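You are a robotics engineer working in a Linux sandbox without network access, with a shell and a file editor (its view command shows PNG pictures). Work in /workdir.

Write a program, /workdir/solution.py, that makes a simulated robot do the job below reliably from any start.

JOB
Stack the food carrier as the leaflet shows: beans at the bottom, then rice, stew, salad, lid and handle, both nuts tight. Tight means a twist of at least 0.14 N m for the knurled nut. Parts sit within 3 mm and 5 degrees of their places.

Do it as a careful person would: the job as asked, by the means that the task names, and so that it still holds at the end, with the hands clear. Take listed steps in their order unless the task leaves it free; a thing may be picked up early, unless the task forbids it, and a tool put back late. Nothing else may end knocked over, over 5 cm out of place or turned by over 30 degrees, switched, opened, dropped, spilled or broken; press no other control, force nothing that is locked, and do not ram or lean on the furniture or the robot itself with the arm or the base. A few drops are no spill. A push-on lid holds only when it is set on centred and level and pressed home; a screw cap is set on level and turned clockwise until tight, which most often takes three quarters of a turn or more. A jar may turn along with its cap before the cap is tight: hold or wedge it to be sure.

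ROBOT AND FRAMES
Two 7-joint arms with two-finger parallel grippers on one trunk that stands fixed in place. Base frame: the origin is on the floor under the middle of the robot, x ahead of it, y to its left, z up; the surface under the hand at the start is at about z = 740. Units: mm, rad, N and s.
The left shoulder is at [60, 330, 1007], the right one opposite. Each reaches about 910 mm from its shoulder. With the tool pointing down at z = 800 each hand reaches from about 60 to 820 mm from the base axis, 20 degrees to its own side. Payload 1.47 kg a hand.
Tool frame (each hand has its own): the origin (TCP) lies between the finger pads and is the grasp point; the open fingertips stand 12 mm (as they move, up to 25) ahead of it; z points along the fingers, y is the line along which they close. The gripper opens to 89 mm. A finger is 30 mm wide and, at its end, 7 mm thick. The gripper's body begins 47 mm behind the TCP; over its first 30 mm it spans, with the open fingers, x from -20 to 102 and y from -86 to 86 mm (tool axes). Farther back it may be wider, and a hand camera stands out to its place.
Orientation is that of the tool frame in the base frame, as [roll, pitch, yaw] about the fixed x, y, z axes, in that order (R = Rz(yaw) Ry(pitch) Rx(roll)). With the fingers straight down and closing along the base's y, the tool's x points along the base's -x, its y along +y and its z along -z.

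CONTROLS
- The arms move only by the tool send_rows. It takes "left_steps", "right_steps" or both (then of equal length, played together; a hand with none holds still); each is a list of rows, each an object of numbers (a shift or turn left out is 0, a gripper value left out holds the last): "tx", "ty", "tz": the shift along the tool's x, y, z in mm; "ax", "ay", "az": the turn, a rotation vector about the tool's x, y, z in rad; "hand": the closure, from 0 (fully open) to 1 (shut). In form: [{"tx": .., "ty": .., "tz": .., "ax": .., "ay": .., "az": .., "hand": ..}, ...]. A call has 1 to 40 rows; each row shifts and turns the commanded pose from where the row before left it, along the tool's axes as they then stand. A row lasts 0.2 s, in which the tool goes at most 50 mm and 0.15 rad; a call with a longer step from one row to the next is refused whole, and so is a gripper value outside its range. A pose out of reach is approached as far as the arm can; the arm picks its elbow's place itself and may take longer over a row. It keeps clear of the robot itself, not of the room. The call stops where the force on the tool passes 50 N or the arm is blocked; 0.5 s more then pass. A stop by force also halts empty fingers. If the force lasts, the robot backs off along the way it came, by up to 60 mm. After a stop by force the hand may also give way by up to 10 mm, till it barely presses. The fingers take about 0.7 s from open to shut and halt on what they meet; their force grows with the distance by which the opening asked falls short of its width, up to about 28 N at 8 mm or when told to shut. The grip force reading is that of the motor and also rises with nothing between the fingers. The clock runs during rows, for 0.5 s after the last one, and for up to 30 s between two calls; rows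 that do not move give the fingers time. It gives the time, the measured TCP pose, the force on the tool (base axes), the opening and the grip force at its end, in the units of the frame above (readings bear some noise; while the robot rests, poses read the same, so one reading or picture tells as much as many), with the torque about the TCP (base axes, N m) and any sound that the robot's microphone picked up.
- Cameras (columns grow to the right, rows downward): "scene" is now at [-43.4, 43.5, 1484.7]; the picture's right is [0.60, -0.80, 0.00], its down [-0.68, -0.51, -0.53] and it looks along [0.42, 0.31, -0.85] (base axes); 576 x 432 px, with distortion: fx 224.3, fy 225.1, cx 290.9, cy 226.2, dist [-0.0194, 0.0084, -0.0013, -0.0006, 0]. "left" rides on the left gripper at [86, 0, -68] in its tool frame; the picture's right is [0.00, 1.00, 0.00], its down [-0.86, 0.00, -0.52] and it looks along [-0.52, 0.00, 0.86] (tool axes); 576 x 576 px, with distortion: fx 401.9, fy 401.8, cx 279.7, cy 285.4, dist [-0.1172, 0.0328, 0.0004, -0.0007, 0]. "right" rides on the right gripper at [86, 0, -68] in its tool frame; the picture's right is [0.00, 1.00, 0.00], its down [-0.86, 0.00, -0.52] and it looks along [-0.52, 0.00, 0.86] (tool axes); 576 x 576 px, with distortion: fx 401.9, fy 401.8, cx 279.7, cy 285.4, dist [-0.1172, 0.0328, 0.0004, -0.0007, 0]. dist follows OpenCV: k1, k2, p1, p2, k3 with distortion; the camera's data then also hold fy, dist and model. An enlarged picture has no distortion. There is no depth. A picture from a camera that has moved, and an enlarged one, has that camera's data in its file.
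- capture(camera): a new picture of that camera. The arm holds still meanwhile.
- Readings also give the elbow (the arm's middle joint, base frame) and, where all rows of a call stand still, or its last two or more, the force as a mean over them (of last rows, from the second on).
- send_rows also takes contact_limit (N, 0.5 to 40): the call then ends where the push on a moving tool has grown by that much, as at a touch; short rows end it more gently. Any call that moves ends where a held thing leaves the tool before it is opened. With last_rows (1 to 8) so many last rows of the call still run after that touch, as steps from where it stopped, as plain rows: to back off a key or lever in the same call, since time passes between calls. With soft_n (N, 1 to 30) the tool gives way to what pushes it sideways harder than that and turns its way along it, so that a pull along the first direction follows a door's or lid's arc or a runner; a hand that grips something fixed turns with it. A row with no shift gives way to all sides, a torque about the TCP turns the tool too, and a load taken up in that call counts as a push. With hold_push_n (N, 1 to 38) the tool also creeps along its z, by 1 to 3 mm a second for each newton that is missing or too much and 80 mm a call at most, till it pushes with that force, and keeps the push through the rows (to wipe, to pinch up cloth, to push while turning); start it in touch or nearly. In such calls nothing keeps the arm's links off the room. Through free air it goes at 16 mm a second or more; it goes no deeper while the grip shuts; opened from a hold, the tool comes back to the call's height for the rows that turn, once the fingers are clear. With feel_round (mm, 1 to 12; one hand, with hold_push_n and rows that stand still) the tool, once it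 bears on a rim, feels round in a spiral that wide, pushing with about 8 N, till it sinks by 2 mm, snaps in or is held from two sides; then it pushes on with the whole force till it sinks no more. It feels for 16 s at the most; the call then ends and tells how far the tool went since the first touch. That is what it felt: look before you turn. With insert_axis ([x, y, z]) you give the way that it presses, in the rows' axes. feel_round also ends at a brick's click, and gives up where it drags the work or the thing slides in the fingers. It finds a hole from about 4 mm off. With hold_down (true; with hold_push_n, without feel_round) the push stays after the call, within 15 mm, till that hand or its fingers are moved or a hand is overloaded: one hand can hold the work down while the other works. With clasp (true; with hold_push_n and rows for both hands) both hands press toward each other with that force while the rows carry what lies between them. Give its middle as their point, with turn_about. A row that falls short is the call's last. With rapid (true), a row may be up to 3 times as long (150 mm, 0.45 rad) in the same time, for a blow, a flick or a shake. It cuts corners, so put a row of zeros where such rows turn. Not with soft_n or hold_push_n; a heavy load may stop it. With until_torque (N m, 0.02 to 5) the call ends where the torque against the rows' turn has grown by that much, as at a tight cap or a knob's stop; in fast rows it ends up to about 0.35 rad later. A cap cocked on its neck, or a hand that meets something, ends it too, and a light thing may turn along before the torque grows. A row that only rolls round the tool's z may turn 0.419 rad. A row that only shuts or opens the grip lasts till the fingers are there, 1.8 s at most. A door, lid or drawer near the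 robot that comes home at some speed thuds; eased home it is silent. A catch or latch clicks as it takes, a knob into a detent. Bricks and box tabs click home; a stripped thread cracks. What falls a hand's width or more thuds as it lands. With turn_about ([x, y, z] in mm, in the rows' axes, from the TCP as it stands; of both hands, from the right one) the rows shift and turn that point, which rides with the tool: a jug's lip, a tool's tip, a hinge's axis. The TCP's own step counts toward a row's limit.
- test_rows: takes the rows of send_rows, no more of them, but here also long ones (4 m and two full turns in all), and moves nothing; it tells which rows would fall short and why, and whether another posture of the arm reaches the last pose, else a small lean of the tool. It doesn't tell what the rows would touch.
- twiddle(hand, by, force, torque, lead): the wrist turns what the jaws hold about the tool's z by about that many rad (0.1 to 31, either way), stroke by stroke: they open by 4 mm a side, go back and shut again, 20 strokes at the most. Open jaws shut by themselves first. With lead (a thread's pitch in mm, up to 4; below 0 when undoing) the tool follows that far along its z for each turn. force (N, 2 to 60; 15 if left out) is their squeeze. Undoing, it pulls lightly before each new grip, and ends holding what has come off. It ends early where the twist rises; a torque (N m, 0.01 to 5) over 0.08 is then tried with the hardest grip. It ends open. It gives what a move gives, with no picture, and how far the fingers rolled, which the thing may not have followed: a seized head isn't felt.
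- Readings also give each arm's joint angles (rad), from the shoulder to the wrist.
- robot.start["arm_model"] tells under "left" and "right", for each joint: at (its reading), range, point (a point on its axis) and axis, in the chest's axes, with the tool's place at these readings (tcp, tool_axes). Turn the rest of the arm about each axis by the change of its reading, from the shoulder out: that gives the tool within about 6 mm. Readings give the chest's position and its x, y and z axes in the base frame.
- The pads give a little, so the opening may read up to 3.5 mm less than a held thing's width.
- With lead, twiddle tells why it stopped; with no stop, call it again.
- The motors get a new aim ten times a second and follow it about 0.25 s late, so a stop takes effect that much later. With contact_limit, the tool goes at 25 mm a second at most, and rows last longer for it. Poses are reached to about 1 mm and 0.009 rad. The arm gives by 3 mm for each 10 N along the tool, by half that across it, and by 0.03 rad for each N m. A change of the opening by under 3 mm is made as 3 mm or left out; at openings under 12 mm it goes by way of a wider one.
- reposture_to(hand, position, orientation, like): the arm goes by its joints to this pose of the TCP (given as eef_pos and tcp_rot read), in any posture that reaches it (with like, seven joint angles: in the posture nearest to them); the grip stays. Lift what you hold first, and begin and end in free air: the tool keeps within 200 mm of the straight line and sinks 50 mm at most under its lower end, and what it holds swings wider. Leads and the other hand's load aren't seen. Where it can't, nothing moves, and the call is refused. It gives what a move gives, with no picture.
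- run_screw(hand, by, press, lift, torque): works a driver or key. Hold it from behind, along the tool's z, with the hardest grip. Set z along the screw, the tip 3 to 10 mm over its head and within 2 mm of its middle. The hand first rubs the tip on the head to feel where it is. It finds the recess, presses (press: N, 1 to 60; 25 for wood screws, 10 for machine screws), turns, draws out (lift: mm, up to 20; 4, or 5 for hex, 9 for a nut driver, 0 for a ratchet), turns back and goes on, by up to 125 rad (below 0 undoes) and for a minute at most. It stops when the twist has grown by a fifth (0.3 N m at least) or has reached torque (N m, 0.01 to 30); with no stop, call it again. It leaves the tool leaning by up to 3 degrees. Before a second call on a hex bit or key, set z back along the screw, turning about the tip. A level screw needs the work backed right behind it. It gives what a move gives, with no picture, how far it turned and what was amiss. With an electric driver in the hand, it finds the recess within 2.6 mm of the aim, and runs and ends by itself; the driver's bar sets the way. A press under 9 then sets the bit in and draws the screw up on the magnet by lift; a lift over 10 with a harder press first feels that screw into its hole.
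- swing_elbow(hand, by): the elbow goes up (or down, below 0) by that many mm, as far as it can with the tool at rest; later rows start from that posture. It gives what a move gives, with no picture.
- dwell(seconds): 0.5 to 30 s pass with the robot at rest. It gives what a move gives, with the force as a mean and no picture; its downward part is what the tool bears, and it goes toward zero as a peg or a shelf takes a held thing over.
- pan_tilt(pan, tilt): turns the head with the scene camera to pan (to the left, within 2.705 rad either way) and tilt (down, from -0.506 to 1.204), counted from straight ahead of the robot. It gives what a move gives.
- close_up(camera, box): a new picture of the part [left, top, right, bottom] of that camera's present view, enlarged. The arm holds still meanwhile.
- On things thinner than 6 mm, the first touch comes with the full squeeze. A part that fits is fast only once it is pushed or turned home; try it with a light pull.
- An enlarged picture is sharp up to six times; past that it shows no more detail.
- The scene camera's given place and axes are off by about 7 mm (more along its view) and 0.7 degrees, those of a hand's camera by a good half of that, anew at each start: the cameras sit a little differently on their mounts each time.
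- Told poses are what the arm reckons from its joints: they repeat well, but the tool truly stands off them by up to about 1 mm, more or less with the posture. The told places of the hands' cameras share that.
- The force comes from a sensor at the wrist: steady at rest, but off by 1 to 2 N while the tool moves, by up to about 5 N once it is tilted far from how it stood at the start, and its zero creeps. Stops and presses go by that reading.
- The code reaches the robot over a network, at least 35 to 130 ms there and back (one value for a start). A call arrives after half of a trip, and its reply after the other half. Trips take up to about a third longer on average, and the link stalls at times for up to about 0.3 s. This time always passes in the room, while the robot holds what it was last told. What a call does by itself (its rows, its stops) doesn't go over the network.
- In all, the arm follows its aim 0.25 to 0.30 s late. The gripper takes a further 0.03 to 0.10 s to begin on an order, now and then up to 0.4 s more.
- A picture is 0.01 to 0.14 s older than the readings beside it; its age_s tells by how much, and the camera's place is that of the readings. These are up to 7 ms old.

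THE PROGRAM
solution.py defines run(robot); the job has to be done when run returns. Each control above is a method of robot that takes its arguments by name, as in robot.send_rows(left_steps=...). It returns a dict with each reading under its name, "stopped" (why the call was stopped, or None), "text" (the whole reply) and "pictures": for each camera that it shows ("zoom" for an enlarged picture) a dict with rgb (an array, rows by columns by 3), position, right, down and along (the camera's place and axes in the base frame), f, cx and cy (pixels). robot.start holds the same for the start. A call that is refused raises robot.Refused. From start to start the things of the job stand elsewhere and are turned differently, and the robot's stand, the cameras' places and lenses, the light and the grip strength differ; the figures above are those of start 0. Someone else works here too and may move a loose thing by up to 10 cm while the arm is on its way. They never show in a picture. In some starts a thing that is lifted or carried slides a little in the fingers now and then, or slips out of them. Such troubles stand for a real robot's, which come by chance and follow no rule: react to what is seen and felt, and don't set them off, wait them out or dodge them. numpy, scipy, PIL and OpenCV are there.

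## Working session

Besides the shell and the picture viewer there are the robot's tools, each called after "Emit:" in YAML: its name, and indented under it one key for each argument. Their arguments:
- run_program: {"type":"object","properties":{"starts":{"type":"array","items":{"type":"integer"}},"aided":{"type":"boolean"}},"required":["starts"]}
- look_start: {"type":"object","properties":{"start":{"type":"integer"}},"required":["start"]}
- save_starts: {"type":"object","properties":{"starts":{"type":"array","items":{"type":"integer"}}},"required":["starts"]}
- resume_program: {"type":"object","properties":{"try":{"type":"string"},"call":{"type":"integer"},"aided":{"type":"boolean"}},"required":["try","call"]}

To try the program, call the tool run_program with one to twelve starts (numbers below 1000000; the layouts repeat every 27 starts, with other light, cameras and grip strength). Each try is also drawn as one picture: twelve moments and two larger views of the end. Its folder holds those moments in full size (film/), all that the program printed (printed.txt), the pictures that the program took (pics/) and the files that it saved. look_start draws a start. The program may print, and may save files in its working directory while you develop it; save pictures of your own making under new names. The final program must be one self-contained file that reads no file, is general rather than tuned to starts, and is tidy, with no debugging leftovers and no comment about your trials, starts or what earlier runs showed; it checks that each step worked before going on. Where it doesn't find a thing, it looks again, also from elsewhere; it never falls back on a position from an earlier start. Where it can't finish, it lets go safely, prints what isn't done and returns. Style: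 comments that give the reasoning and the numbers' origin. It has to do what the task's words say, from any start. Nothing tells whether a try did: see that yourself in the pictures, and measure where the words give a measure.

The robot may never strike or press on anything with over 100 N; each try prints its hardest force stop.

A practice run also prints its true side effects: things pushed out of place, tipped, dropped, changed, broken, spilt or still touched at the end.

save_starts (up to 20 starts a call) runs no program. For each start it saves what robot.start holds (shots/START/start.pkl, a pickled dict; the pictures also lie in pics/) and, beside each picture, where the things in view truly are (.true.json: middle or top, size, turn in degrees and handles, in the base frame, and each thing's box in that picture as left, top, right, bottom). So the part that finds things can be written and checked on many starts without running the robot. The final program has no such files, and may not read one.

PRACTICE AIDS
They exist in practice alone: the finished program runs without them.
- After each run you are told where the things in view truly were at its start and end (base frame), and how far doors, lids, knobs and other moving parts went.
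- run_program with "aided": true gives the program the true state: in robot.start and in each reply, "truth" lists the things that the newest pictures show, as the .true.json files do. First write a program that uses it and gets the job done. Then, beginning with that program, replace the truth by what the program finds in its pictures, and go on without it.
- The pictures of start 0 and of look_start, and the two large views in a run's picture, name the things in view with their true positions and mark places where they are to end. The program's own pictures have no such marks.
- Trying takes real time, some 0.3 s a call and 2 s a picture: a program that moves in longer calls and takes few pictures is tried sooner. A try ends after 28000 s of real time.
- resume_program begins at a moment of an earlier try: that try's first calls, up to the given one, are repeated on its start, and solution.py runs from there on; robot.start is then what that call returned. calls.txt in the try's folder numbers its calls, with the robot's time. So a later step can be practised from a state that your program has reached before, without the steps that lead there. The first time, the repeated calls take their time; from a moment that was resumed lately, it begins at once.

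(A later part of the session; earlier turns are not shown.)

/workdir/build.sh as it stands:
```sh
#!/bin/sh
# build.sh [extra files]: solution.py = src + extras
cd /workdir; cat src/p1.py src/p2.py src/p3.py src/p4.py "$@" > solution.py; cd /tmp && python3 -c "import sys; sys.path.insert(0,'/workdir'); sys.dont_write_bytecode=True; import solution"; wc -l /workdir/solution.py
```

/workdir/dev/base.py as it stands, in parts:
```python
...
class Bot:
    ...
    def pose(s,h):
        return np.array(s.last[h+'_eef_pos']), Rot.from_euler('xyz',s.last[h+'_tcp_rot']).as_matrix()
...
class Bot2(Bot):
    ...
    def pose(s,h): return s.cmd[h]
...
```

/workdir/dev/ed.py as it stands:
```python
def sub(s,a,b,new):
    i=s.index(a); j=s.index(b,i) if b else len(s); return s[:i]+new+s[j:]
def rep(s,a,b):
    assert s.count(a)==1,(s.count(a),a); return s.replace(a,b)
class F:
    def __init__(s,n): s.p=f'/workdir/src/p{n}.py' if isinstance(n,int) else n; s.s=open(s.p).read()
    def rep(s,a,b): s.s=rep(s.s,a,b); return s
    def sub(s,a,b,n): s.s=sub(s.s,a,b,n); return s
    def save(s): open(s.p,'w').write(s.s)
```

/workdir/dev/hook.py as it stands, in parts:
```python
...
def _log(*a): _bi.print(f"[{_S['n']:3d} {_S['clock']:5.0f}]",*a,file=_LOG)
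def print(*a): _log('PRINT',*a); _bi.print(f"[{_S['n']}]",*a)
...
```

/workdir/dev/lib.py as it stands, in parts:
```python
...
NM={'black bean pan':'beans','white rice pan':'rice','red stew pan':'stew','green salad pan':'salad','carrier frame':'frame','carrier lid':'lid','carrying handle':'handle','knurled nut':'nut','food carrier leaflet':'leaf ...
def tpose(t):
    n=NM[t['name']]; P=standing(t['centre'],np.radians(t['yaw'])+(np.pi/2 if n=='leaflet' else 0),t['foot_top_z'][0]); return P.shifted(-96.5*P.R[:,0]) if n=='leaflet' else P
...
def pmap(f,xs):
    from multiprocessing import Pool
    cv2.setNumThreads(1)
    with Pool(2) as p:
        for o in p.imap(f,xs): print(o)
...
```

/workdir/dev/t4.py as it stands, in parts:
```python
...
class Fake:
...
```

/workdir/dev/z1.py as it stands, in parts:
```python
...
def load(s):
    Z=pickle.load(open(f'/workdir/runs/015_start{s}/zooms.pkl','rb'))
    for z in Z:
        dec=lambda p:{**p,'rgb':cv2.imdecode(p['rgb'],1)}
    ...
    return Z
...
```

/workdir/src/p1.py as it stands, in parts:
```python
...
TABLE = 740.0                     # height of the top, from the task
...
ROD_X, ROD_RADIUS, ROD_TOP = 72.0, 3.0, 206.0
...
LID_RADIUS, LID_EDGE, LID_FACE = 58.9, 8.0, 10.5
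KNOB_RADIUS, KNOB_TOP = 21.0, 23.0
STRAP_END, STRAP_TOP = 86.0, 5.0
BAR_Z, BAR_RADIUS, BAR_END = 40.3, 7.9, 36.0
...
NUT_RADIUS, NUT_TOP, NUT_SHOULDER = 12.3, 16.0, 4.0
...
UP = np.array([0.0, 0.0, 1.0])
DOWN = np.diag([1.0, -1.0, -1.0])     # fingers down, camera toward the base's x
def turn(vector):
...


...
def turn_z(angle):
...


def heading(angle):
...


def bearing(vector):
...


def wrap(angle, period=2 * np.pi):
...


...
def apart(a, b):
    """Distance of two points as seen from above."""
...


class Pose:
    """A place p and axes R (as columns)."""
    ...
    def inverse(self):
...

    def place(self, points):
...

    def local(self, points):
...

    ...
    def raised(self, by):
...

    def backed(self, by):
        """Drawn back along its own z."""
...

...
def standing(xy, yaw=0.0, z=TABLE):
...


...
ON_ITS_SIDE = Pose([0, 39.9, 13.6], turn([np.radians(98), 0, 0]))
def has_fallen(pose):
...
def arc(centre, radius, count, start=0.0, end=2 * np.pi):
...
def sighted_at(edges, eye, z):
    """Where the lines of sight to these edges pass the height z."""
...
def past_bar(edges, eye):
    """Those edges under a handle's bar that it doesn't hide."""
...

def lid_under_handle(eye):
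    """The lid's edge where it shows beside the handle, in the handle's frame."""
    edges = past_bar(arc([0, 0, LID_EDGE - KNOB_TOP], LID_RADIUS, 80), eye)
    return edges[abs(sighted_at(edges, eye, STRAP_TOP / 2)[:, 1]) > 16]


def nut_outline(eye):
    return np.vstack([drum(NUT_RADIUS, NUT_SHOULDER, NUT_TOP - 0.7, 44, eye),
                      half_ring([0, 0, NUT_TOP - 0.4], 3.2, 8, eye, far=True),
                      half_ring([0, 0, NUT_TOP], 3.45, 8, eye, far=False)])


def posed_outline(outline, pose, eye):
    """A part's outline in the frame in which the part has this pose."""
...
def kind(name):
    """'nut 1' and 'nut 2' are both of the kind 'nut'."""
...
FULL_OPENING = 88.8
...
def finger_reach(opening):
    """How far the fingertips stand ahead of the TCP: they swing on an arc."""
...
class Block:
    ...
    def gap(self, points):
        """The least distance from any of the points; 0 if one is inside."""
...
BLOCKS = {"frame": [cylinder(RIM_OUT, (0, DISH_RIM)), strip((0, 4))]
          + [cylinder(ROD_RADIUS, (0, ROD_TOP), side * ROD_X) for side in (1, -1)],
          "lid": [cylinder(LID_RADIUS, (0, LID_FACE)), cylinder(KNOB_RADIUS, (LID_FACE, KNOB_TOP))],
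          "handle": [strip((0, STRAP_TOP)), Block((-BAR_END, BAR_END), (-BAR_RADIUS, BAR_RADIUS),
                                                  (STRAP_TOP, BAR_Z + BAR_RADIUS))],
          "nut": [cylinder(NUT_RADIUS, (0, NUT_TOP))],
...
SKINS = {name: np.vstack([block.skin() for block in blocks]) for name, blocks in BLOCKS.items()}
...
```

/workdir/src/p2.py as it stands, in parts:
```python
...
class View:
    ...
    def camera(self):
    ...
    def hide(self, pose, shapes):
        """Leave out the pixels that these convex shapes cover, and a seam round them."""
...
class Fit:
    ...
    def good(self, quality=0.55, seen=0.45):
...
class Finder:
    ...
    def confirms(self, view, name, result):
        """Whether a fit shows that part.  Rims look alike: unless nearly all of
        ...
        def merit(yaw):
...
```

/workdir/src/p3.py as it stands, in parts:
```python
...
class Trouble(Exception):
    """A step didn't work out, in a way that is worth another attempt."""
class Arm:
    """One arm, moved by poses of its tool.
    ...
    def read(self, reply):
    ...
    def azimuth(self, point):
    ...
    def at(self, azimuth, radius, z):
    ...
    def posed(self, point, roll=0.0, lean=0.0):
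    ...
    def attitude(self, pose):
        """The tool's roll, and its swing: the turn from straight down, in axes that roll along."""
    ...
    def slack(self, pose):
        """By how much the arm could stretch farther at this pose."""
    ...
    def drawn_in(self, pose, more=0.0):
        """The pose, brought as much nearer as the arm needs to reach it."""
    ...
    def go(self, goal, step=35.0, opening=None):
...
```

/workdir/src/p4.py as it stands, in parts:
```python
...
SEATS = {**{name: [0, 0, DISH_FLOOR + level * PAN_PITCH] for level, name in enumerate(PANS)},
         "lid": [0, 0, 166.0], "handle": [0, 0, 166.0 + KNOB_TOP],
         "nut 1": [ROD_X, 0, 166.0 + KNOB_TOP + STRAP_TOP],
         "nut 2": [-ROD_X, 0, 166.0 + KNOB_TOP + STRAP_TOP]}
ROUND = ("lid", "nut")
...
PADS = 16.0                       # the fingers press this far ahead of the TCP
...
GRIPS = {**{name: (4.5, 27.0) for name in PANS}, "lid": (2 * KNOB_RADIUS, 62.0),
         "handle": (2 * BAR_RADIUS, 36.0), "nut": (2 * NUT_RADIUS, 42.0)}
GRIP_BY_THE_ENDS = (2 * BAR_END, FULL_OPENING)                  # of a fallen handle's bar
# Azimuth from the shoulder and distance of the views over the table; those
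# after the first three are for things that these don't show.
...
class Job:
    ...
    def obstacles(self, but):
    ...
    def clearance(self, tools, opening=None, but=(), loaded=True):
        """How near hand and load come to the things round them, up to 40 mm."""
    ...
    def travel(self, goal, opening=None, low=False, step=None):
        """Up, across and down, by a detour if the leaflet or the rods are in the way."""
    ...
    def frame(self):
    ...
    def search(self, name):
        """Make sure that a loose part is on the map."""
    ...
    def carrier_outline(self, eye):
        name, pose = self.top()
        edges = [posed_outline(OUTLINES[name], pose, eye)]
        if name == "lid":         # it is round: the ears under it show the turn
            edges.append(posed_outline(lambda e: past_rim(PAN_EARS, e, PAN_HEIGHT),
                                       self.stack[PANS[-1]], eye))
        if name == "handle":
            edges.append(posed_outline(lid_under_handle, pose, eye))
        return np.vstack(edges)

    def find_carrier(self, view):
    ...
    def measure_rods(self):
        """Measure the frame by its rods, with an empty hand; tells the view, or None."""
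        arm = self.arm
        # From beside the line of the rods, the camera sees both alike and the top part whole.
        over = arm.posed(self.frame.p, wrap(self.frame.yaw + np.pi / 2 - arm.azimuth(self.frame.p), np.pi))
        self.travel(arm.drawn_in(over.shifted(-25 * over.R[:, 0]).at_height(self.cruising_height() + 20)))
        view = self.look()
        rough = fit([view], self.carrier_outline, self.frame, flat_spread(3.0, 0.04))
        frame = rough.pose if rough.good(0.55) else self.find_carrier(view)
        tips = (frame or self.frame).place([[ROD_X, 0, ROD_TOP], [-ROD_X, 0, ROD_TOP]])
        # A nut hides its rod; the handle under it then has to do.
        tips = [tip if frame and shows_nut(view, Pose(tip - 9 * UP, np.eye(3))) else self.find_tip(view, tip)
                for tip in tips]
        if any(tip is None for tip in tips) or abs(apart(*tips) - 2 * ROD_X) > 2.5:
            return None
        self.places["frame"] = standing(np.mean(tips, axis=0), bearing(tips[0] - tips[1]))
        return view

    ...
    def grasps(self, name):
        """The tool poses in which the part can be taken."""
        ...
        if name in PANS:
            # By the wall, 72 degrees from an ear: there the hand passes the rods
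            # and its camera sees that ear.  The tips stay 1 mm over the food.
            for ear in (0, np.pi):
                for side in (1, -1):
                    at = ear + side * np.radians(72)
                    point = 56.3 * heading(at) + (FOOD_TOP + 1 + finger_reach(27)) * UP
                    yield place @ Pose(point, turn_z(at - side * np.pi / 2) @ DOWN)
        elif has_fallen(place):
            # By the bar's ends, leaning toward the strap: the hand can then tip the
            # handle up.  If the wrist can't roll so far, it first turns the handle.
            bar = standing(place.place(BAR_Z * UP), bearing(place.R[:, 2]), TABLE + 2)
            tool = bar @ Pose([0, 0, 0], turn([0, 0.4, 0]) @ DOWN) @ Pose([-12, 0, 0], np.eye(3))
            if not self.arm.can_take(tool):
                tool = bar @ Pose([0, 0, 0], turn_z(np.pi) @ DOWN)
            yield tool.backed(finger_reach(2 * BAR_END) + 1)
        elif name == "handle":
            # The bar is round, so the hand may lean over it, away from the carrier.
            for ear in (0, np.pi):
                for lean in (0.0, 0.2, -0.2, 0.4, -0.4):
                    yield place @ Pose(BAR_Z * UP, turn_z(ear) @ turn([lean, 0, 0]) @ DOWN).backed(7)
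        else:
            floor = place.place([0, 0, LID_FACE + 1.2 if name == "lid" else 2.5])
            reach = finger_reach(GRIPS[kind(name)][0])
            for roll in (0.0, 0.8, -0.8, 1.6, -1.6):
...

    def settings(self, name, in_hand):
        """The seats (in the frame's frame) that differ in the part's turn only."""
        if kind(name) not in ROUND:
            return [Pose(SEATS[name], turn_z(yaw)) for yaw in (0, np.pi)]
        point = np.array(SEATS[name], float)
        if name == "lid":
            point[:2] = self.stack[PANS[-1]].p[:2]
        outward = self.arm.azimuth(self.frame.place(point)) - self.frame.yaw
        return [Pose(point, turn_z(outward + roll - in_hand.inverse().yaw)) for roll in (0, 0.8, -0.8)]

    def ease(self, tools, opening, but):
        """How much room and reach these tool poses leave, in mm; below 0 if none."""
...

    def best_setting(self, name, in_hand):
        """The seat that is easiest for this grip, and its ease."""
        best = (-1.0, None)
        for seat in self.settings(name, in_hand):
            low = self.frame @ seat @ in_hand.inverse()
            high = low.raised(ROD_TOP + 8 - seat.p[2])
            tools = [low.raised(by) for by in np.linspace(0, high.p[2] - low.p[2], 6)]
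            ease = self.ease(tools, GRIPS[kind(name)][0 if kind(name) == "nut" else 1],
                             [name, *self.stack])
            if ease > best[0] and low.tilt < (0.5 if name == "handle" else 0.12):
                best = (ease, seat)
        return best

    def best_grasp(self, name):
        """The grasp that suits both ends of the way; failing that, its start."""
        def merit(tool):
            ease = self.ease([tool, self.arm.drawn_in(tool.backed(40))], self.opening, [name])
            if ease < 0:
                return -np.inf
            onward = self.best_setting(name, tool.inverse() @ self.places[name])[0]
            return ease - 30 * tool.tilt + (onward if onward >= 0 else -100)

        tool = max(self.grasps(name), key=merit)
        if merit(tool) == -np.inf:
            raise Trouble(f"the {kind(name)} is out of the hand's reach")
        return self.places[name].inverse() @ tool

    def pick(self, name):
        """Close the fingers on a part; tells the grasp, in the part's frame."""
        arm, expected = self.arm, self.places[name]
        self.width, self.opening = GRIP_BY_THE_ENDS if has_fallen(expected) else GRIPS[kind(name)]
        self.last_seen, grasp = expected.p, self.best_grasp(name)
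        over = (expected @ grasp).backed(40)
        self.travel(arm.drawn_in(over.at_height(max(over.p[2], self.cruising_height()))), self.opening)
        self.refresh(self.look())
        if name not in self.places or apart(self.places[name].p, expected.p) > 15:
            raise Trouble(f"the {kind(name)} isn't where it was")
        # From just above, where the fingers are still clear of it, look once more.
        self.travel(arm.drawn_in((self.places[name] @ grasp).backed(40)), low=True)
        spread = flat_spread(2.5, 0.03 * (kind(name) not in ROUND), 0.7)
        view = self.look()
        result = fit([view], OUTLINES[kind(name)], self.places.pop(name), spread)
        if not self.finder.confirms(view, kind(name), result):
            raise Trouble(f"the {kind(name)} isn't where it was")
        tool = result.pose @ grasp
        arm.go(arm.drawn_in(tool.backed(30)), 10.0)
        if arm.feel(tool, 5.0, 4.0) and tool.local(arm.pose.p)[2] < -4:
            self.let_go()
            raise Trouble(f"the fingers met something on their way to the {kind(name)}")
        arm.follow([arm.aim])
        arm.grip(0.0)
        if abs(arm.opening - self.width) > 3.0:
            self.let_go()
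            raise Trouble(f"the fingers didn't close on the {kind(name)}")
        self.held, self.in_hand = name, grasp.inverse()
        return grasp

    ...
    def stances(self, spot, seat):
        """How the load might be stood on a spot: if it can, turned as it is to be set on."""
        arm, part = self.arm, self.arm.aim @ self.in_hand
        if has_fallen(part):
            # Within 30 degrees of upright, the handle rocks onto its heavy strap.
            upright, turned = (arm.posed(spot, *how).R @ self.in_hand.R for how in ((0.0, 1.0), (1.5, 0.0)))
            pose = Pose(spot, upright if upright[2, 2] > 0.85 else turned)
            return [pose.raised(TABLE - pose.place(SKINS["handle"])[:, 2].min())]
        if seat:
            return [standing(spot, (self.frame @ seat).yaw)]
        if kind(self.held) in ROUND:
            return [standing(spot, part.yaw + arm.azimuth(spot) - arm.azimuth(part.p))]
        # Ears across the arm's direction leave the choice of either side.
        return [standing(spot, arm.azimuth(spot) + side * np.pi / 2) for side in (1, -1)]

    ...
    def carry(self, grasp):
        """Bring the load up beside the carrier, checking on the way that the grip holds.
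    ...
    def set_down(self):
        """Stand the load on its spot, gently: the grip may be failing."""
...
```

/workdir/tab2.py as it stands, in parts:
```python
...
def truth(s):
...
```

View /workdir/pics/m.png

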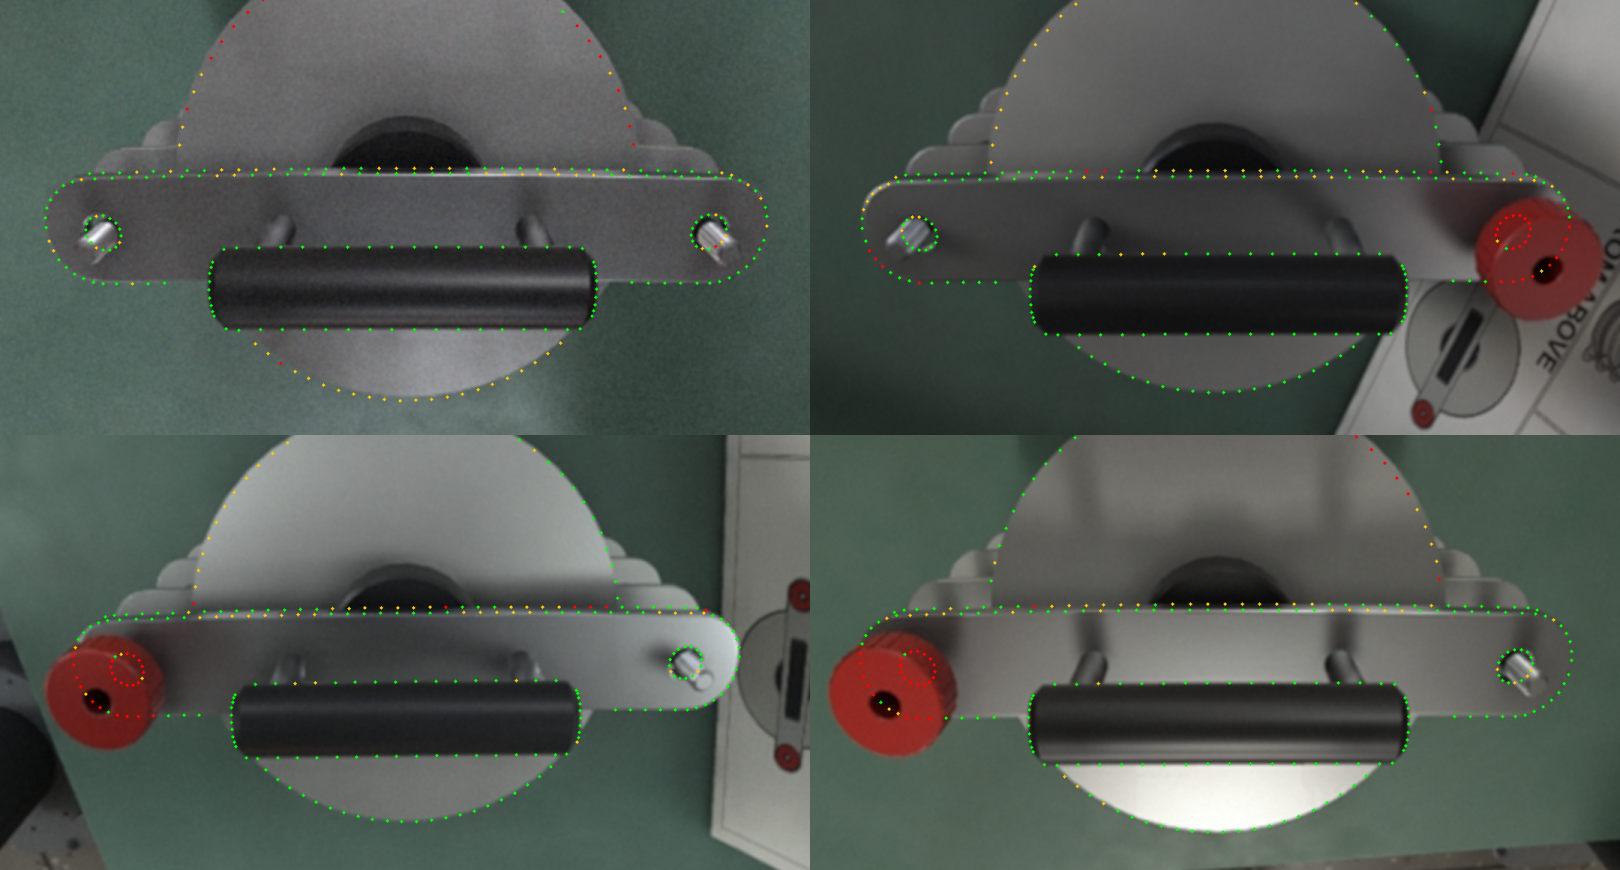

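```bash
cd /workdir/dev && python3 - <<'E'
from ed import *
F(1).sub("def lid_under_handle(eye):","def nut_outline",'''def past_handle(edges, eye):
    """Those edges under a handle that it doesn't hide."""
    return past_bar(edges[abs(sighted_at(edges, eye, STRAP_TOP / 2)[:, 1]) > 16], eye)


''').save()
F(4).rep('''            edges.append(posed_outline(lid_under_handle, pose, eye))
        return np.vstack(edges)
''','''            lid = arc(pose.local(self.stack["lid"].place(LID_EDGE * UP)), LID_RADIUS, 80)
            edges.append(posed_outline(lambda e: past_handle(lid, e), pose, eye))
        edges = np.vstack(edges)
        for nut in (pose.p for name, pose in self.stack.items() if kind(name) == "nut"):
            edges = edges[apart(sighted_at(edges, eye, nut[2] + NUT_TOP / 2), nut) > NUT_RADIUS + 4]
        return edges
''').rep('''         "lid": [0, 0, 166.0], "handle": [0, 0, 166.0 + KNOB_TOP],
         "nut 1": [ROD_X, 0, 166.0 + KNOB_TOP + STRAP_TOP],
         "nut 2": [-ROD_X, 0, 166.0 + KNOB_TOP + STRAP_TOP]}''','''         "lid": [0, 0, 165.3], "handle": [0, 0, 165.3 + KNOB_TOP],
         "nut 1": [ROD_X, 0, 194.0], "nut 2": [-ROD_X, 0, 194.0]}''').rep("rough.good(0.55)","rough.good(0.5)").save()
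E
cd .. && cat dev/e6.py | head -30; sed -n '/def stances/,/def free_spot/p' src/p4.py | head -5; cat dev/t4.py | head -60
```

```text
# ---- experiments: rod close-ups, feel_round, twist curve
_Z=[]
def _zooms(j,tag,sides):
    a=j.arm; plain=a.robot.capture(camera='left')['pictures']['left']; v=View(plain,a.mount,a.pose,a.opening); zs=[]
    for s in sides:
        c=v.project(j.frame.place([s*ROD_X,0,ROD_TOP-3]))
        if c.min()<30 or c.max()>546: continue
        c=np.clip(c,72,504).round()
        zs.append((s,a.robot.close_up(camera='left',box=[int(c[0]-72),int(c[1]-72),int(c[0]+72),int(c[1]+72)])['pictures']['zoom']))
    enc=lambda p:{**p,'rgb':cv2.imencode('.png',p['rgb'])[1]}
    _Z.append(dict(tag=tag,state=_state(j),plain=enc(plain),zooms=[(s,enc(z)) for s,z in zs],tool=(a.pose.p,a.pose.R),opening=a.opening,held=j.held,in_hand=(j.in_hand.p,j.in_hand.R)))
    _pk.dump(_Z,open('zooms.pkl','wb'))
_sr=Job.sight_rod
def _f(j,seat):
    _sr(j,seat); tool=j.frame@seat@j.in_hand.inverse()
    if j.held in('beans','salad','lid','handle','nut 1','nut 2'): _zooms(j,'rod '+j.held,[np.sign(seat.p[0] or tool.R[:,0]@j.frame.R[:,0])])
Job.sight_rod=_f
_in=Job.inspect
def _f(j,name):
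    o=_in(j,name)
    if o and name in('stew','lid','handle'): _zooms(j,'inspect '+name,[1,-1])
    return o
Job.inspect=_f
_lo=Job.lower
def _f(j,seat,rest,stages):
    if j.held!='nut 1' or _S.get('felt'): return _lo(j,seat,rest,stages)
    _S['felt']=1; a=j.arm; ang=j.frame.p[0]*7
    a.go(a.aim.shifted(2.5*heading(ang)),3.); a.feel(a.aim.raised(-10),1.2,3.); p0=a.pose.p
    o=a.robot.send_rows(left_steps=[{}]*2,hold_push_n=6,feel_round=4); a.read(o); a.aim,a.fixes=a.pose,1
    def stances(self, spot, seat):
        """How the load might be stood on a spot: if it can, turned as it is to be set on."""
        arm, part = self.arm, self.arm.aim @ self.in_hand
        if has_fallen(part):
            # Within 30 degrees of upright, the handle rocks onto its heavy strap.
exec(open('/workdir/dev/lib.py').read())
from tab2 import truth
os.chdir('/workdir')
class Fake:
    def __init__(s,st): s.start=st
def follow(s,poses,opening=None,**k):
    global LOG
    rows=s.rows(poses)
    assert max(np.hypot(np.hypot(r['ax'],r['ay']),r['az']) for r in rows)<.15 and max(length([r['tx'],r['ty'],r['tz']]) for r in rows)<50
    LOG['slack']=min(LOG['slack'],min(s.slack(p) for p in poses)); LOG['t']+=.2*len(poses)+.6
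    s.aim=s.pose=poses[-1]; s.last_joint=s.attitude(s.aim)[0]; LOG['roll']=max(LOG['roll'],max(abs(s.attitude(p)[0]) for p in poses))
    if opening is not None: s.opening=opening if opening else GRIPS[kind(LOG['name'])][0]
    return False
Arm.follow=follow
Job.look=lambda s:None; Job.refresh=lambda s,v:None
def fit(views,outline,guess,spread): return Fit(guess,1,1)
_fs=Job.free_spot
def fs(s):
    r=_fs(s); t=r@s.in_hand.inverse(); a=s.arm
    LOG['c']=f"({apart(r.p,s.frame.p):.0f},g{s.clearance([t.raised(b) for b in range(0,221,55)]):.0f},w{s.clearance(a.between(a.aim.raised(16),t.raised(16),24)):.0f})"; return r
Job.free_spot=fs
Job.screw=lambda s,n:None
Job.inspect=lambda s,n:(s.measure_rods(),n in s.stack)[1]
Job.find_tip=lambda s,v,p:p
shows_nut=lambda v,p:False
_sd=Job.set_down
def sd(s):
    n=s.held; _sd(s); s.places[n]=s.spot; LOG['c']+='+'
Job.set_down=sd
def work(s,seed=None):
    global LOG
    LOG=dict(slack=99,t=0,roll=0)
    st=pickle.load(open(f'shots/{s}/start.pkl','rb')); j=Job(Fake(st)); T=truth(s)
    if s==0: T=T+[dict(name='carrier lid',centre=[650,900,0],yaw=0,foot_top_z=[740])]
    for t in T:
        if t['name'] in NM:
            n=NM[t['name']]; j.places[n if n!='nut' else f'nut {1+("nut 1" in j.places)}']=tpose(t)
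    j.places.pop('leaflet',0); j.ground=cv2.convexHull(np.float32([p.p[:2] for p in j.places.values()]))
    j.places['leaflet']=standing([max(j.frame.p[0]+95,min(j.places['rice'].p[0],j.places['salad'].p[0])+75),j.frame.p[1]])
    a=j.arm; a.aim=a.pose=a.posed(a.at(.1,580,1120)); a.last_joint=0; o=f'{s}:'; f0=j.frame.p; t0=time.time()
    for name in SEATS:
        LOG['name']=name; j.last_seen=None; o+=' '+name[:2]
        if not j.assemble(name): o+=' FAIL'; break
        o+=LOG.pop('c','')
    j.withdraw()
    return o+f" moved{apart(f0,j.frame.p):.0f} slack{LOG['slack']:.0f} roll{LOG['roll']:.1f} t{LOG['t']:.0f} cpu{time.time()-t0:.0f}"
if __name__=='__main__': pmap(work,range(27))
```

```bash
cd /workdir && cat > dev/e7.py <<'E'

# ---- experiment: push the handle over before its turn comes, to try the recovery
_as=Job.assemble
def _topple(j,side,off):
    a=j.arm; j.search('handle'); h=j.places['handle']; d=h.R[:,1]*np.sign(h.R[:,1]@heading(a.azimuth(h.p)))*side
    p=h.place([off,0,BAR_Z-3+25]); roll=wrap(bearing(d)-a.azimuth(p),np.pi)
    j.travel(a.posed(p-32*d,roll),0.); a.go(a.posed(p+14*d,roll),4.); a.go(a.aim.raised(60),20.)
    j.last_seen=j.places.pop('handle').p
def _f(j,name):
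    if name=='handle':
        k=int(j.frame.p[1]*10)%4
        try: _log('TOPPLE',k); _topple(j,[1,-1,1,-1][k],[0,0,22,-22][k])
        except Trouble as t: _log('TOPPLE failed',t)
    return _as(j,name)
Job.assemble=_f
E
./build.sh dev/hook.py dev/e7.py && timeout 500 python3 dev/t4.py | cut -c1-200 | head -30
```

```text
1911 /workdir/solution.pymultiprocessing.pool.RemoteTraceback: 
"""
Traceback (most recent call last):
  File "/workdir/dev/t4.py", line 43, in work
    if not j.assemble(name): o+=' FAIL'; break
           ~~~~~~~~~~^^^^^^
  File "<string>", line 1789, in assemble
  File "<string>", line 1773, in bring
  File "<string>", line 1533, in pick
AttributeError: 'NoneType' object has no attribute 'confirms'
"""

The above exception was the direct cause of the following exception:

Traceback (most recent call last):
  File "/workdir/dev/t4.py", line 47, in <module>
    if __name__=='__main__': pmap(work,range(27))
                             ~~~~^^^^^^^^^^^^^^^^
  File "<string>", line 25, in pmap
AttributeError: 'NoneType' object has no attribute 'confirms'
```

```bash
cd /workdir && python3 - <<'E'
s=open('dev/t4.py').read()
s=s.replace("j=Job(Fake(st));","j=Job(Fake(st)); j.finder=FF();").replace("class Fake:","class FF:\n    def confirms(s,*a): return True\nclass Fake:")
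open('dev/t4.py','w').write(s)
E
cat > dev/t10.py <<'E'
# fallen handle: planning only
__name__='x'
exec(open('/workdir/dev/t4.py').read())
__name__='__main__'
def fallen(s):
    global LOG
    LOG=dict(slack=99,t=0,roll=0,name='handle'); dice=np.random.default_rng(s); o=f'{s}:'
    for k in range(8):
        st=pickle.load(open(f'shots/{s}/start.pkl','rb')); j=Job(Fake(st)); j.finder=FF(); T=truth(s)
        for t in T:
            if t['name'] in NM: n=NM[t['name']]; j.places[n if n!='nut' else f'nut {1+("nut 1" in j.places)}']=tpose(t)
        j.places.pop('leaflet',0); j.ground=cv2.convexHull(np.float32([p.p[:2] for p in j.places.values()]))
        j.places['leaflet']=standing([max(j.frame.p[0]+95,min(j.places['rice'].p[0],j.places['salad'].p[0])+75),j.frame.p[1]])
        for n in list(SEATS)[:5]: j.places.pop(n,0); j.stack[n]=Pose(SEATS[n],np.eye(3))
        h=j.places['handle']
        for _ in range(99):
            P=standing(h.p[:2]+dice.normal(size=2)*15,h.yaw+np.pi*(k%2)+dice.normal()*(.2 if k<4 else .8))@standing([0,-52],0,0)@ON_ITS_SIDE
            if min(b.gap(P.local(j.obstacles(['handle']))) for b in BLOCKS['handle'])>1: break
        j.places['handle']=P; a=j.arm; a.aim=a.pose=a.posed(a.at(.1,580,1120)); a.last_joint=0
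        o+=f" r{wrap(bearing(P.R[:,2])-a.azimuth(P.p)):.1f}d{apart(P.place([0,0,BAR_Z]),j.frame.p):.0f}"
        try:
            for _ in range(3):
                g=j.pick('handle'); assert not j.carry(g); j.set_down(); t=np.degrees(j.spot.tilt); o+=f'>{t:.0f}'
                if t<35: break
        except Trouble as t: o+='!'+str(t)[-12:].replace(' ','_')
    return o
_f=Arm.follow
def fo(s,p,opening=None,**k):
    r=_f(s,p,opening,**k)
    if opening==0: s.opening=72
    return r
Arm.follow=fo
pmap(fallen,range(1,13))
E
timeout 550 python3 dev/t10.py
```

```text
1: r2.5d175>82>18 r-0.6d100!hand's_reach r2.5d189>82>18 r-0.5d79!hand's_reach r2.1d181>18 r-0.6d99!hand's_reach r-3.0d181>82>18 r-0.7d141!hand's_reach
2: r-0.4d125!hand's_reach r2.8d262>82>18 r-0.4d131!hand's_reach r2.6d237>82>18 r-0.0d137!hand's_reach r2.2d228>82>18 r0.3d140!hand's_reach r3.1d224>82>18
3: r-0.3d137!hand's_reach r2.6d200>18 r-0.6d163>18 r2.6d140>18 r-1.3d182>18 r2.4d190>18 r-0.5d120!hand's_reach r2.2d152>18
4: r-0.5d119!hand's_reach r2.3d182>18 r-1.2d146!hand's_reach r2.6d198>82>18 r-2.1d174>18 r-3.1d177>82>18 r-1.4d159>18 r2.1d202>18
5: r2.7d233>82>18 r-0.4d128!hand's_reach r2.9d234>82>18 r-0.6d131!hand's_reach r2.8d235>82>18 r-1.3d211>18 r2.2d209>18 r-0.9d159>18
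6: r2.1d181>18 r-0.2d99!hand's_reach r2.7d186>82>18 r-0.7d83!hand's_reach r2.1d203>18 r-1.2d105!hand's_reach r2.9d205>82>18 r-0.2d114!hand's_reach
7: r-0.9d117!hand's_reach r2.1d189>82>18 r-1.0d109!hand's_reach r2.3d193>82>18 r-0.8d126!hand's_reach r2.0d161>18 r-2.3d218>82>18 r2.5d196>82>18
8: r2.6d196>18 r-0.2d82!hand's_reach r3.0d190>82>18 r-0.2d83!hand's_reach r-3.1d170>82>18 r-0.4d74!hand's_reach r-2.1d154>18 r-0.3d89!hand's_reach
9: r-0.4d105!hand's_reach r3.0d185!hand's_reach r0.3d110!hand's_reach r-3.1d194>82>18 r1.1d126!hand's_reach r2.7d203>82>18 r-1.0d125!hand's_reach r-2.7d204>82>18
10: r3.0d265>82>18 r0.0d149!hand's_reach r-3.1d234>82>18 r-0.2d154!hand's_reach r2.3d253>18 r-1.5d196>18 r2.3d252>18 r0.5d185>18
11: r3.0d203>82>18 r-0.4d105!hand's_reach r2.9d189>82>18 r-0.4d140!hand's_reach r2.5d193>18 r-0.5d103!hand's_reach r2.1d208>18 r-0.9d123!hand's_reach
12: r2.7d227>82>18 r-0.8d119!hand's_reach r2.6d224>18 r-0.4d103!hand's_reach r1.8d233>18 r0.2d119!hand's_reach r3.1d222>82>18 r-0.6d123!hand's_reach
```

```bash
cd /workdir/dev && python3 - <<'E'
from ed import *
F(4).rep("GRIP_BY_THE_ENDS = (2 * BAR_END, FULL_OPENING)                  # of a fallen handle's bar\n",
"GRIP_BY_THE_ENDS, GRIP_BY_THE_STRAP = (2 * BAR_END, FULL_OPENING), (STRAP_TOP, 27.0)\n"
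).sub("        elif has_fallen(place):\n","        elif name == \"handle\":","").rep('''    def settings(self, name, in_hand):''','''    def grips(self, name):
        """The kinds of grip for a part, the best first, each with its grasps."""
        place = self.places[name]
        if not has_fallen(place):
            return [(GRIPS[kind(name)], self.grasps(name))]
        # By the bar's ends, leaning toward the strap, the hand can tip a handle up.
        bar = standing(place.place(BAR_Z * UP), bearing(place.R[:, 2]), TABLE + 2)
        ends = bar @ Pose([0, 0, 0], turn([0, 0.4, 0]) @ DOWN) @ Pose([-12, 0, 0], np.eye(3))
        # Where there is no room for that, it moves it first, by the strap beside a post.
        strap = [place @ Pose([50 * end, 2, STRAP_TOP / 2],
                              turn([-np.pi / 2, 0, 0]) @ turn_z(np.pi * (end > 0)) @ turn([0, -lean, 0]) @ DOWN)
                 for end in (1, -1) for lean in (0.0, 0.5)]
        return [(GRIP_BY_THE_ENDS, [ends.backed(finger_reach(2 * BAR_END) + 1)]),
                (GRIP_BY_THE_STRAP, [tool.backed(PADS + 2) for tool in strap])]

    def settings(self, name, in_hand):''').sub('''        tool = max(self.grasps(name), key=merit)''','''    def pick(''','''        for (self.width, self.opening), tools in self.grips(name):
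            tool = max(tools, key=merit)
            if merit(tool) > -np.inf:
                return self.places[name].inverse() @ tool
        raise Trouble(f"the {kind(name)} is out of the hand's reach")

''').rep('''        self.width, self.opening = GRIP_BY_THE_ENDS if has_fallen(expected) else GRIPS[kind(name)]
''','').sub('''        if has_fallen(part):
''','''        if seat:''','''        if (self.width, self.opening) == GRIP_BY_THE_ENDS:
            # Within 30 degrees of upright, the handle rocks onto its heavy strap.
            pose = Pose(spot, arm.posed(spot, lean=1.0).R @ self.in_hand.R)
            return [pose.raised(TABLE - pose.place(SKINS["handle"])[:, 2].min())]
        if has_fallen(part):
            # The next grip needs room on the bar's side, for the camera.
            bars = arm.azimuth(spot) + np.array([0, 0.8, -0.8, 1.6, -1.6])
            return [standing(spot, bar + np.pi / 2) @ ON_ITS_SIDE for bar in bars
                    if heading(bar) @ (spot - self.frame.p) > -40]
''').save()
E
cd .. && python3 - <<'E'
s=open('dev/t10.py').read()
s=s.replace("if opening==0: s.opening=72","if opening==0: s.opening=J.width").replace("    global LOG\n","    global LOG,J\n").replace("j.finder=FF();","j.finder=FF(); J=j;")
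s=s.replace("assert not j.carry(g);","assert not j.carry(g); o+='ES'[j.width<9];")
open('dev/t10.py','w').write(s)
E
python3 - <<'E'
exec(open('/workdir/dev/lib.py').read())
j=Job.__new__(Job); P=standing([500,300],0.3)@ON_ITS_SIDE; j.places={'handle':P}
print(P.R, P.p)
for g,T in j.grips('handle'):
    for t in T:
        tips=t.place([[x,y,finger_reach(g[0])] for x in(-15,15) for y in (-g[1]/2-7,g[1]/2+7)])
        print(g,'z',t.R[:,2],'x',P.local(t.p+t.R[:,0])-P.local(t.p),'tcp',P.local(t.p),'lowest',(tips[:,2].min()-740).round(1))
E
timeout 550 python3 dev/t10.py
```

```text
[[ 0.96  0.04  0.29]
 [ 0.3  -0.13 -0.95]
 [ 0.    0.99 -0.14]] [488.21 338.12 753.6 ]
(72.0, 88.8) z [-0.12  0.37 -0.92] x [ 0.   -0.26  0.97] tcp [-0.   15.62 34.46] lowest 1.8
(5.0, 27.0) z [-0.04  0.13 -0.99] x [-1.  0.  0.] tcp [50.  20.   2.5] lowest 5.7
(5.0, 27.0) z [-0.49 -0.02 -0.87] x [-0.88  0.48 -0.  ] tcp [58.63 17.8   2.5 ] lowest -0.6
(5.0, 27.0) z [-0.04  0.13 -0.99] x [ 1. -0. -0.] tcp [-50.   20.    2.5] lowest 5.7
(5.0, 27.0) z [ 0.42  0.26 -0.87] x [ 0.88  0.48 -0.  ] tcp [-58.63  17.8    2.5 ] lowest -0.6
1: r2.5d175E>18 r-0.6d100S>82E>18 r2.5d189E>18 r-0.5d79S>82E>18 r2.1d181E>18 r-0.6d99S>82E>18 r-3.0d181S>82E>18 r-0.7d141S>82E>18
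2: r-0.4d125S>82E>18 r2.8d262S>82E>18 r-0.4d131S>82E>18 r2.6d237E>18 r-0.0d137S>82E>18 r2.2d228E>18 r0.3d140S>82E>18 r3.1d224S>82E>18
3: r-0.3d137S>82E>18 r2.6d200E>18 r-0.6d163E>18 r2.6d140E>18 r-1.3d182E>18 r2.4d190E>18 r-0.5d120S>82E>18 r2.2d152E>18
4: r-0.5d119S>82E>18 r2.3d182E>18 r-1.2d146S>82E>18 r2.6d198E>18 r-2.1d174E>18 r-3.1d177S>82E>18 r-1.4d159E>18 r2.1d202E>18
5: r2.7d233S>82E>18 r-0.4d128S>82E>18 r2.9d234S>82E>18 r-0.6d131S>82E>18 r2.8d235S>82E>18 r-1.3d211E>18 r2.2d209E>18 r-0.9d159E>18
6: r2.1d181E>18 r-0.2d99S>82S>82S>82 r2.7d186S>82S>82S>82 r-0.7d83S>82E>18 r2.1d203E>18 r-1.2d105S>82E>18 r2.9d205S>82S>82S>82 r-0.2d114S>82E>18
7: r-0.9d117S>82S>82S>82 r2.1d189E>18 r-1.0d109S>82S>82S>82 r2.3d193E>18 r-0.8d126S>82E>18 r2.0d161E>18 r-2.3d218E>18 r2.5d196E>18
8: r2.6d196E>18 r-0.2d82S>82E>18 r3.0d190S>82E>18 r-0.2d83S>82E>18 r-3.1d170S>82E>18 r-0.4d74S>82E>18 r-2.1d154E>18 r-0.3d89S>82E>18
9: r-0.4d105S>82E>18 r3.0d185S>82E>18 r0.3d110S>82E>18 r-3.1d194S>82E>18 r1.1d126S>82E>18 r2.7d203S>82E>18 r-1.0d125S>82E>18 r-2.7d204S>82E>18
10: r3.0d265S>82E>18 r0.0d149S>82E>18 r-3.1d234S>82E>18 r-0.2d154S>82E>18 r2.3d253E>18 r-1.5d196E>18 r2.3d252E>18 r0.5d185E>18
11: r3.0d203S>82E>18 r-0.4d105S>82E>18 r2.9d189S>82E>18 r-0.4d140S>82E>18 r2.5d193E>18 r-0.5d103S>82E>18 r2.1d208E>18 r-0.9d123S>82E>18
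12: r2.7d227S>82E>18 r-0.8d119S>82E>18 r2.6d224E>18 r-0.4d103S>82E>18 r1.8d233E>18 r0.2d119S>82E>18 r3.1d222S>82E>18 r-0.6d123S>82E>18
```

```bash
cd /workdir/dev && python3 - <<'E'
from ed import *
F(4).sub('''    def grips(self, name):''','''    def settings(''','''    def by_the_ends(self, place):
        """The grasp on a fallen handle's bar; leaning toward the strap, it can tip the handle up."""
        bar = standing(place.place(BAR_Z * UP), bearing(place.R[:, 2]), TABLE + 2)
        tips = bar @ Pose([0, 0, 0], turn([0, 0.4, 0]) @ DOWN) @ Pose([-12, 0, 0], np.eye(3))
        return tips.backed(finger_reach(2 * BAR_END) + 1)

    def grips(self, name):
        """The kinds of grip for a part, the best first, each with its grasps."""
        place = self.places[name]
        if not has_fallen(place):
            return [(GRIPS[kind(name)], self.grasps(name))]
        # Where the bar's ends can't be got at, the handle is moved by its strap first.
        down = turn([-np.pi / 2, 0, 0])
        strap = [place @ Pose([52 * end, 5, STRAP_TOP / 2],
                              down @ turn_z(np.pi * (end > 0)) @ turn([0, -lean, 0]) @ DOWN).backed(PADS + 2)
                 for end in (1, -1) for lean in (0.0, 0.5)]
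        return [(GRIP_BY_THE_ENDS, [self.by_the_ends(place)]), (GRIP_BY_THE_STRAP, strap)]

''').sub('''            # The next grip needs room on''','''        if seat:''','''            poses = [standing(spot, arm.azimuth(spot) + np.pi / 2 + roll) @ ON_ITS_SIDE
                     for roll in (0, 0.8, -0.8, 1.6, -1.6, 2.2, -2.2)]
            return [pose for pose in poses if self.ease([self.by_the_ends(pose)], FULL_OPENING, []) > 15]
''').save()
E
cd .. ; time timeout 550 python3 dev/t10.py | grep -o "[ES]>[0-9ES>]*\|![^ ]*" | sort | uniq -c;  timeout 500 python3 dev/t4.py | cut -c1-200 | grep -c FAIL; ./build.sh dev/hook.py dev/e7.py
```

```text
     36 E>18
     35 S>82E>18
      9 S>82S>82E>18
     16 S>82S>82S>82
0
1924 /workdir/solution.py
real	0m12.150s
user	0m23.251s
sys	0m0.183s
```

```bash
cd /workdir && cat > /tmp/dbg.py <<'E'
src=open('/workdir/dev/t10.py').read().replace("pmap(fallen,range(1,13))","")
exec(src)
_st=Job.stances
def stn(s,spot,seat):
    r=_st(s,spot,seat)
    if s.width<9 and DBG:
        a=s.arm; E=[s.ease([s.by_the_ends(standing(spot,a.azimuth(spot)+np.pi/2+q)@ON_ITS_SIDE)],88.8,[]) for q in (0,.8,-.8,1.6,-1.6,2.2,-2.2)]
        T=[[(round(a.slack(t)),round(a.attitude(t)[0],1)) for t in [p@s.in_hand.inverse(),(p@s.in_hand.inverse()).raised(220)]] for p in r]
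        DBG.pop(); print(round(apart(spot,a.shoulder)),round(apart(spot,s.frame.p)),np.round(E),T)
    return r
Job.stances=stn; DBG=[]
for s in range(1,13): print(fallen(s))
DBG=[1]*14; print(fallen(6))
E
python3 /tmp/dbg.py
```

```text
1: r2.5d175E>18 r-0.6d100S>82E>18 r2.5d189E>18 r-0.5d79S>82S>82E>18 r2.1d181E>18 r-0.6d99S>82S>82S>82 r-3.0d181S>82E>18 r-0.7d141S>82S>82S>82
2: r-0.4d125S>82E>18 r2.8d262S>82S>82S>82 r-0.4d131S>82S>82S>82 r2.6d237E>18 r-0.0d137S>82S>82S>82 r2.2d228E>18 r0.3d140S>82S>82S>82 r3.1d224S>82S>82S>82
3: r-0.3d137S>82S>82E>18 r2.6d200E>18 r-0.6d163E>18 r2.6d140E>18 r-1.3d182E>18 r2.4d190E>18 r-0.5d120S>82E>18 r2.2d152E>18
4: r-0.5d119S>82E>18 r2.3d182E>18 r-1.2d146S>82E>18 r2.6d198E>18 r-2.1d174E>18 r-3.1d177S>82E>18 r-1.4d159E>18 r2.1d202E>18
5: r2.7d233S>82E>18 r-0.4d128S>82E>18 r2.9d234S>82E>18 r-0.6d131S>82E>18 r2.8d235S>82S>82E>18 r-1.3d211E>18 r2.2d209E>18 r-0.9d159E>18
6: r2.1d181E>18 r-0.2d99S>82E>18 r2.7d186S>82S>82E>18 r-0.7d83S>82E>18 r2.1d203E>18 r-1.2d105S>82E>18 r2.9d205S>82S>82E>18 r-0.2d114S>82E>18
7: r-0.9d117S>82E>18 r2.1d189E>18 r-1.0d109S>82E>18 r2.3d193E>18 r-0.8d126S>82E>18 r2.0d161E>18 r-2.3d218E>18 r2.5d196E>18
8: r2.6d196E>18 r-0.2d82S>82S>82S>82 r3.0d190S>82E>18 r-0.2d83S>82S>82S>82 r-3.1d170S>82S>82S>82 r-0.4d74S>82S>82S>82 r-2.1d154E>18 r-0.3d89S>82S>82S>82
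9: r-0.4d105S>82S>82E>18 r3.0d185S>82S>82E>18 r0.3d110S>82E>18 r-3.1d194S>82S>82E>18 r1.1d126S>82S>82S>82 r2.7d203S>82S>82S>82 r-1.0d125S>82E>18 r-2.7d204S>82S>82S>82
10: r3.0d265S>82E>18 r0.0d149S>82E>18 r-3.1d234S>82E>18 r-0.2d154S>82E>18 r2.3d253E>18 r-1.5d196E>18 r2.3d252E>18 r0.5d185E>18
11: r3.0d203S>82E>18 r-0.4d105S>82E>18 r2.9d189S>82E>18 r-0.4d140S>82E>18 r2.5d193E>18 r-0.5d103S>82E>18 r2.1d208E>18 r-0.9d123S>82S>82S>82
12: r2.7d227S>82E>18 r-0.8d119S>82E>18 r2.6d224E>18 r-0.4d103S>82E>18 r1.8d233E>18 r0.2d119S>82E>18 r3.1d222S>82E>18 r-0.6d123S>82S>82E>18
450 160 [-1. 14. -1. 33. -1. 33. -1.] [[(428, 0.2), (378, 0.2)], [(381, 0.8), (332, 0.8)]]
480 160 [-1. 32. -1. 33. -1. 33. -1.] [[(346, -0.8), (291, -0.8)], [(399, 0.2), (354, 0.2)], [(352, 0.8), (308, 0.8)]]
385 160 [-1. -1. 20. 18. 26. 32. 33.] [[(181, -2.5), (124, -2.5)], [(490, 0.2), (425, 0.2)], [(143, 3.1), (90, 3.1)], [(441, 0.8), (380, 0.8)], [(169, 2.6), (117, 2.6)]]
512 160 [-1. 34. -1. 33. -1. 33. -1.] [[(316, -0.8), (266, -0.8)], [(369, 0.1), (328, 0.1)], [(322, 0.8), (282, 0.8)]]
450 160 [-1. 14. -1. 33. -1. 33. -1.] [[(318, 0.1), (243, 0.1)], [(307, 0.8), (238, 0.8)]]
480 160 [-1. 32. -1. 33. -1. 33. -1.] [[(271, -0.8), (200, -0.8)], [(288, 0.1), (219, 0.1)], [(277, 0.8), (213, 0.8)]]
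385 160 [-1. -1. 20. 18. 26. 32. 33.] [[(292, -2.5), (218, -2.5)], [(383, 0.1), (294, 0.1)], [(280, 3.0), (211, 3.0)], [(372, 0.8), (290, 0.8)], [(288, 2.5), (221, 2.5)]]
512 160 [-1. 34. -1. 33. -1. 33. -1.] [[(240, -0.8), (173, -0.8)], [(257, 0.1), (192, 0.1)], [(246, 0.7), (185, 0.7)]]
397 160 [-1. -1. 18. 19. 33. 21. 33.] [[(280, -2.5), (208, -2.5)], [(372, 0.1), (285, 0.1)], [(268, 3.0), (201, 3.0)], [(361, 0.8), (281, 0.8)], [(277, 2.5), (211, 2.5)]]
416 160 [14. -1. 22. 15. 33. 19. 33.] [[(261, -2.5), (192, -2.5)], [(249, 3.0), (185, 3.0)], [(341, 0.8), (265, 0.8)], [(258, 2.5), (195, 2.5)]]
450 160 [-1. 14. -1. 33. -1. 33. -1.] [[(78, -3.1), (30, -3.1)], [(105, -2.6), (59, -2.6)]]
450 160 [-1. 14. -1. 33. -1. 33. -1.] [[(78, -3.1), (30, -3.1)], [(105, -2.6), (59, -2.6)]]
450 160 [-1. 14. -1. 33. -1. 33. -1.] [[(318, 0.1), (243, 0.1)], [(307, 0.8), (238, 0.8)]]
385 160 [-1. -1. 20. 18. 26. 32. 33.] [[(292, -2.5), (218, -2.5)], [(383, 0.1), (294, 0.1)], [(280, 3.0), (211, 3.0)], [(372, 0.8), (290, 0.8)], [(288, 2.5), (221, 2.5)]]
6: r2.1d181E>18 r-0.2d99S>82E>18 r2.7d186S>82S>82E>18 r-0.7d83S>82E>18 r2.1d203E>18 r-1.2d105S>82E>18 r2.9d205S>82S>82E>18 r-0.2d114S>82E>18
```

```bash
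cd /workdir && cat > /tmp/dbg.py <<'E'
src=open('/workdir/dev/t10.py').read().replace("pmap(fallen,range(1,13))","")
exec(src)
_fs2=Job.free_spot
def f2(s):
    r=_fs2(s); a=s.arm
    if s.width<9:
        t=s.by_the_ends(r); b=a.drawn_in(t.backed(40))
        print('spot',round(apart(r.p,a.shoulder)),round(apart(r.p,s.frame.p)),'moved',round(apart(r.p,(a.aim@s.in_hand).p)),'ease',round(s.ease([t],88.8,[])),round(s.ease([t,b],88.8,[])),'gap',round(s.clearance([t],88.8,loaded=False)),round(s.clearance([b],88.8,loaded=False)),'slack',round(a.slack(t)),'roll',round(a.attitude(t)[0],1))
    return r
Job.free_spot=f2
print(fallen(8))
E
python3 /tmp/dbg.py
```

```text
spot 454 184 moved 97 ease 18 -1 gap 8 0 slack 124 roll 0.0
spot 454 184 moved 0 ease 18 -1 gap 8 0 slack 124 roll 0.0
spot 454 184 moved 0 ease 18 -1 gap 8 0 slack 124 roll 0.0
spot 486 176 moved 90 ease 17 16 gap 7 6 slack 92 roll -0.0
spot 454 184 moved 126 ease 18 -1 gap 8 0 slack 124 roll 0.0
spot 454 184 moved 0 ease 18 -1 gap 8 0 slack 124 roll 0.0
spot 454 184 moved 0 ease 18 -1 gap 8 0 slack 124 roll 0.0
spot 454 184 moved 104 ease 18 -1 gap 8 0 slack 124 roll 0.0
spot 454 184 moved 0 ease 18 -1 gap 8 0 slack 124 roll 0.0
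spot 454 184 moved 0 ease 18 -1 gap 8 0 slack 124 roll 0.0
spot 454 184 moved 127 ease 18 -1 gap 8 0 slack 124 roll 0.0
spot 454 184 moved 0 ease 18 -1 gap 8 0 slack 124 roll 0.0
spot 454 184 moved 0 ease 18 -1 gap 8 0 slack 124 roll 0.0
spot 454 184 moved 96 ease 18 -1 gap 8 0 slack 124 roll 0.0
spot 454 184 moved 0 ease 18 -1 gap 8 0 slack 124 roll 0.0
spot 454 184 moved 0 ease 18 -1 gap 8 0 slack 124 roll 0.0
8: r2.6d196E>18 r-0.2d82S>82S>82S>82 r3.0d190S>82E>18 r-0.2d83S>82S>82S>82 r-3.1d170S>82S>82S>82 r-0.4d74S>82S>82S>82 r-2.1d154E>18 r-0.3d89S>82S>82S>82
```

```bash
cd /workdir/dev && python3 - <<'E'
from ed import *
F(4).rep('''            return [pose for pose in poses if self.ease([self.by_the_ends(pose)], FULL_OPENING, []) > 15]
''','''            return [pose for pose in poses
                    if self.ease(self.approach(self.by_the_ends(pose)), FULL_OPENING, []) > 20]
''').rep('''            ease = self.ease([tool, self.arm.drawn_in(tool.backed(40))], self.opening, [name])
''','''            ease = self.ease(self.approach(tool), self.opening, [name])
''').rep('''    def best_setting(self''','''    def approach(self, tool):
        """The pose from which the hand takes its last look before a grasp, and the grasp."""
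        return [self.arm.drawn_in(tool.backed(40)), tool]

    def best_setting(self''').rep("self.travel(arm.drawn_in((self.places[name] @ grasp).backed(40)), low=True)","self.travel(self.approach(self.places[name] @ grasp)[0], low=True)").save()
E
cd .. ; timeout 550 python3 dev/t10.py | grep -o "[ES]>[0-9ES>]*\|![^ ]*" | sort | uniq -c;  ./build.sh dev/hook.py dev/e7.py
```

```text
     36 E>18
     60 S>82E>18
1929 /workdir/solution.py
```

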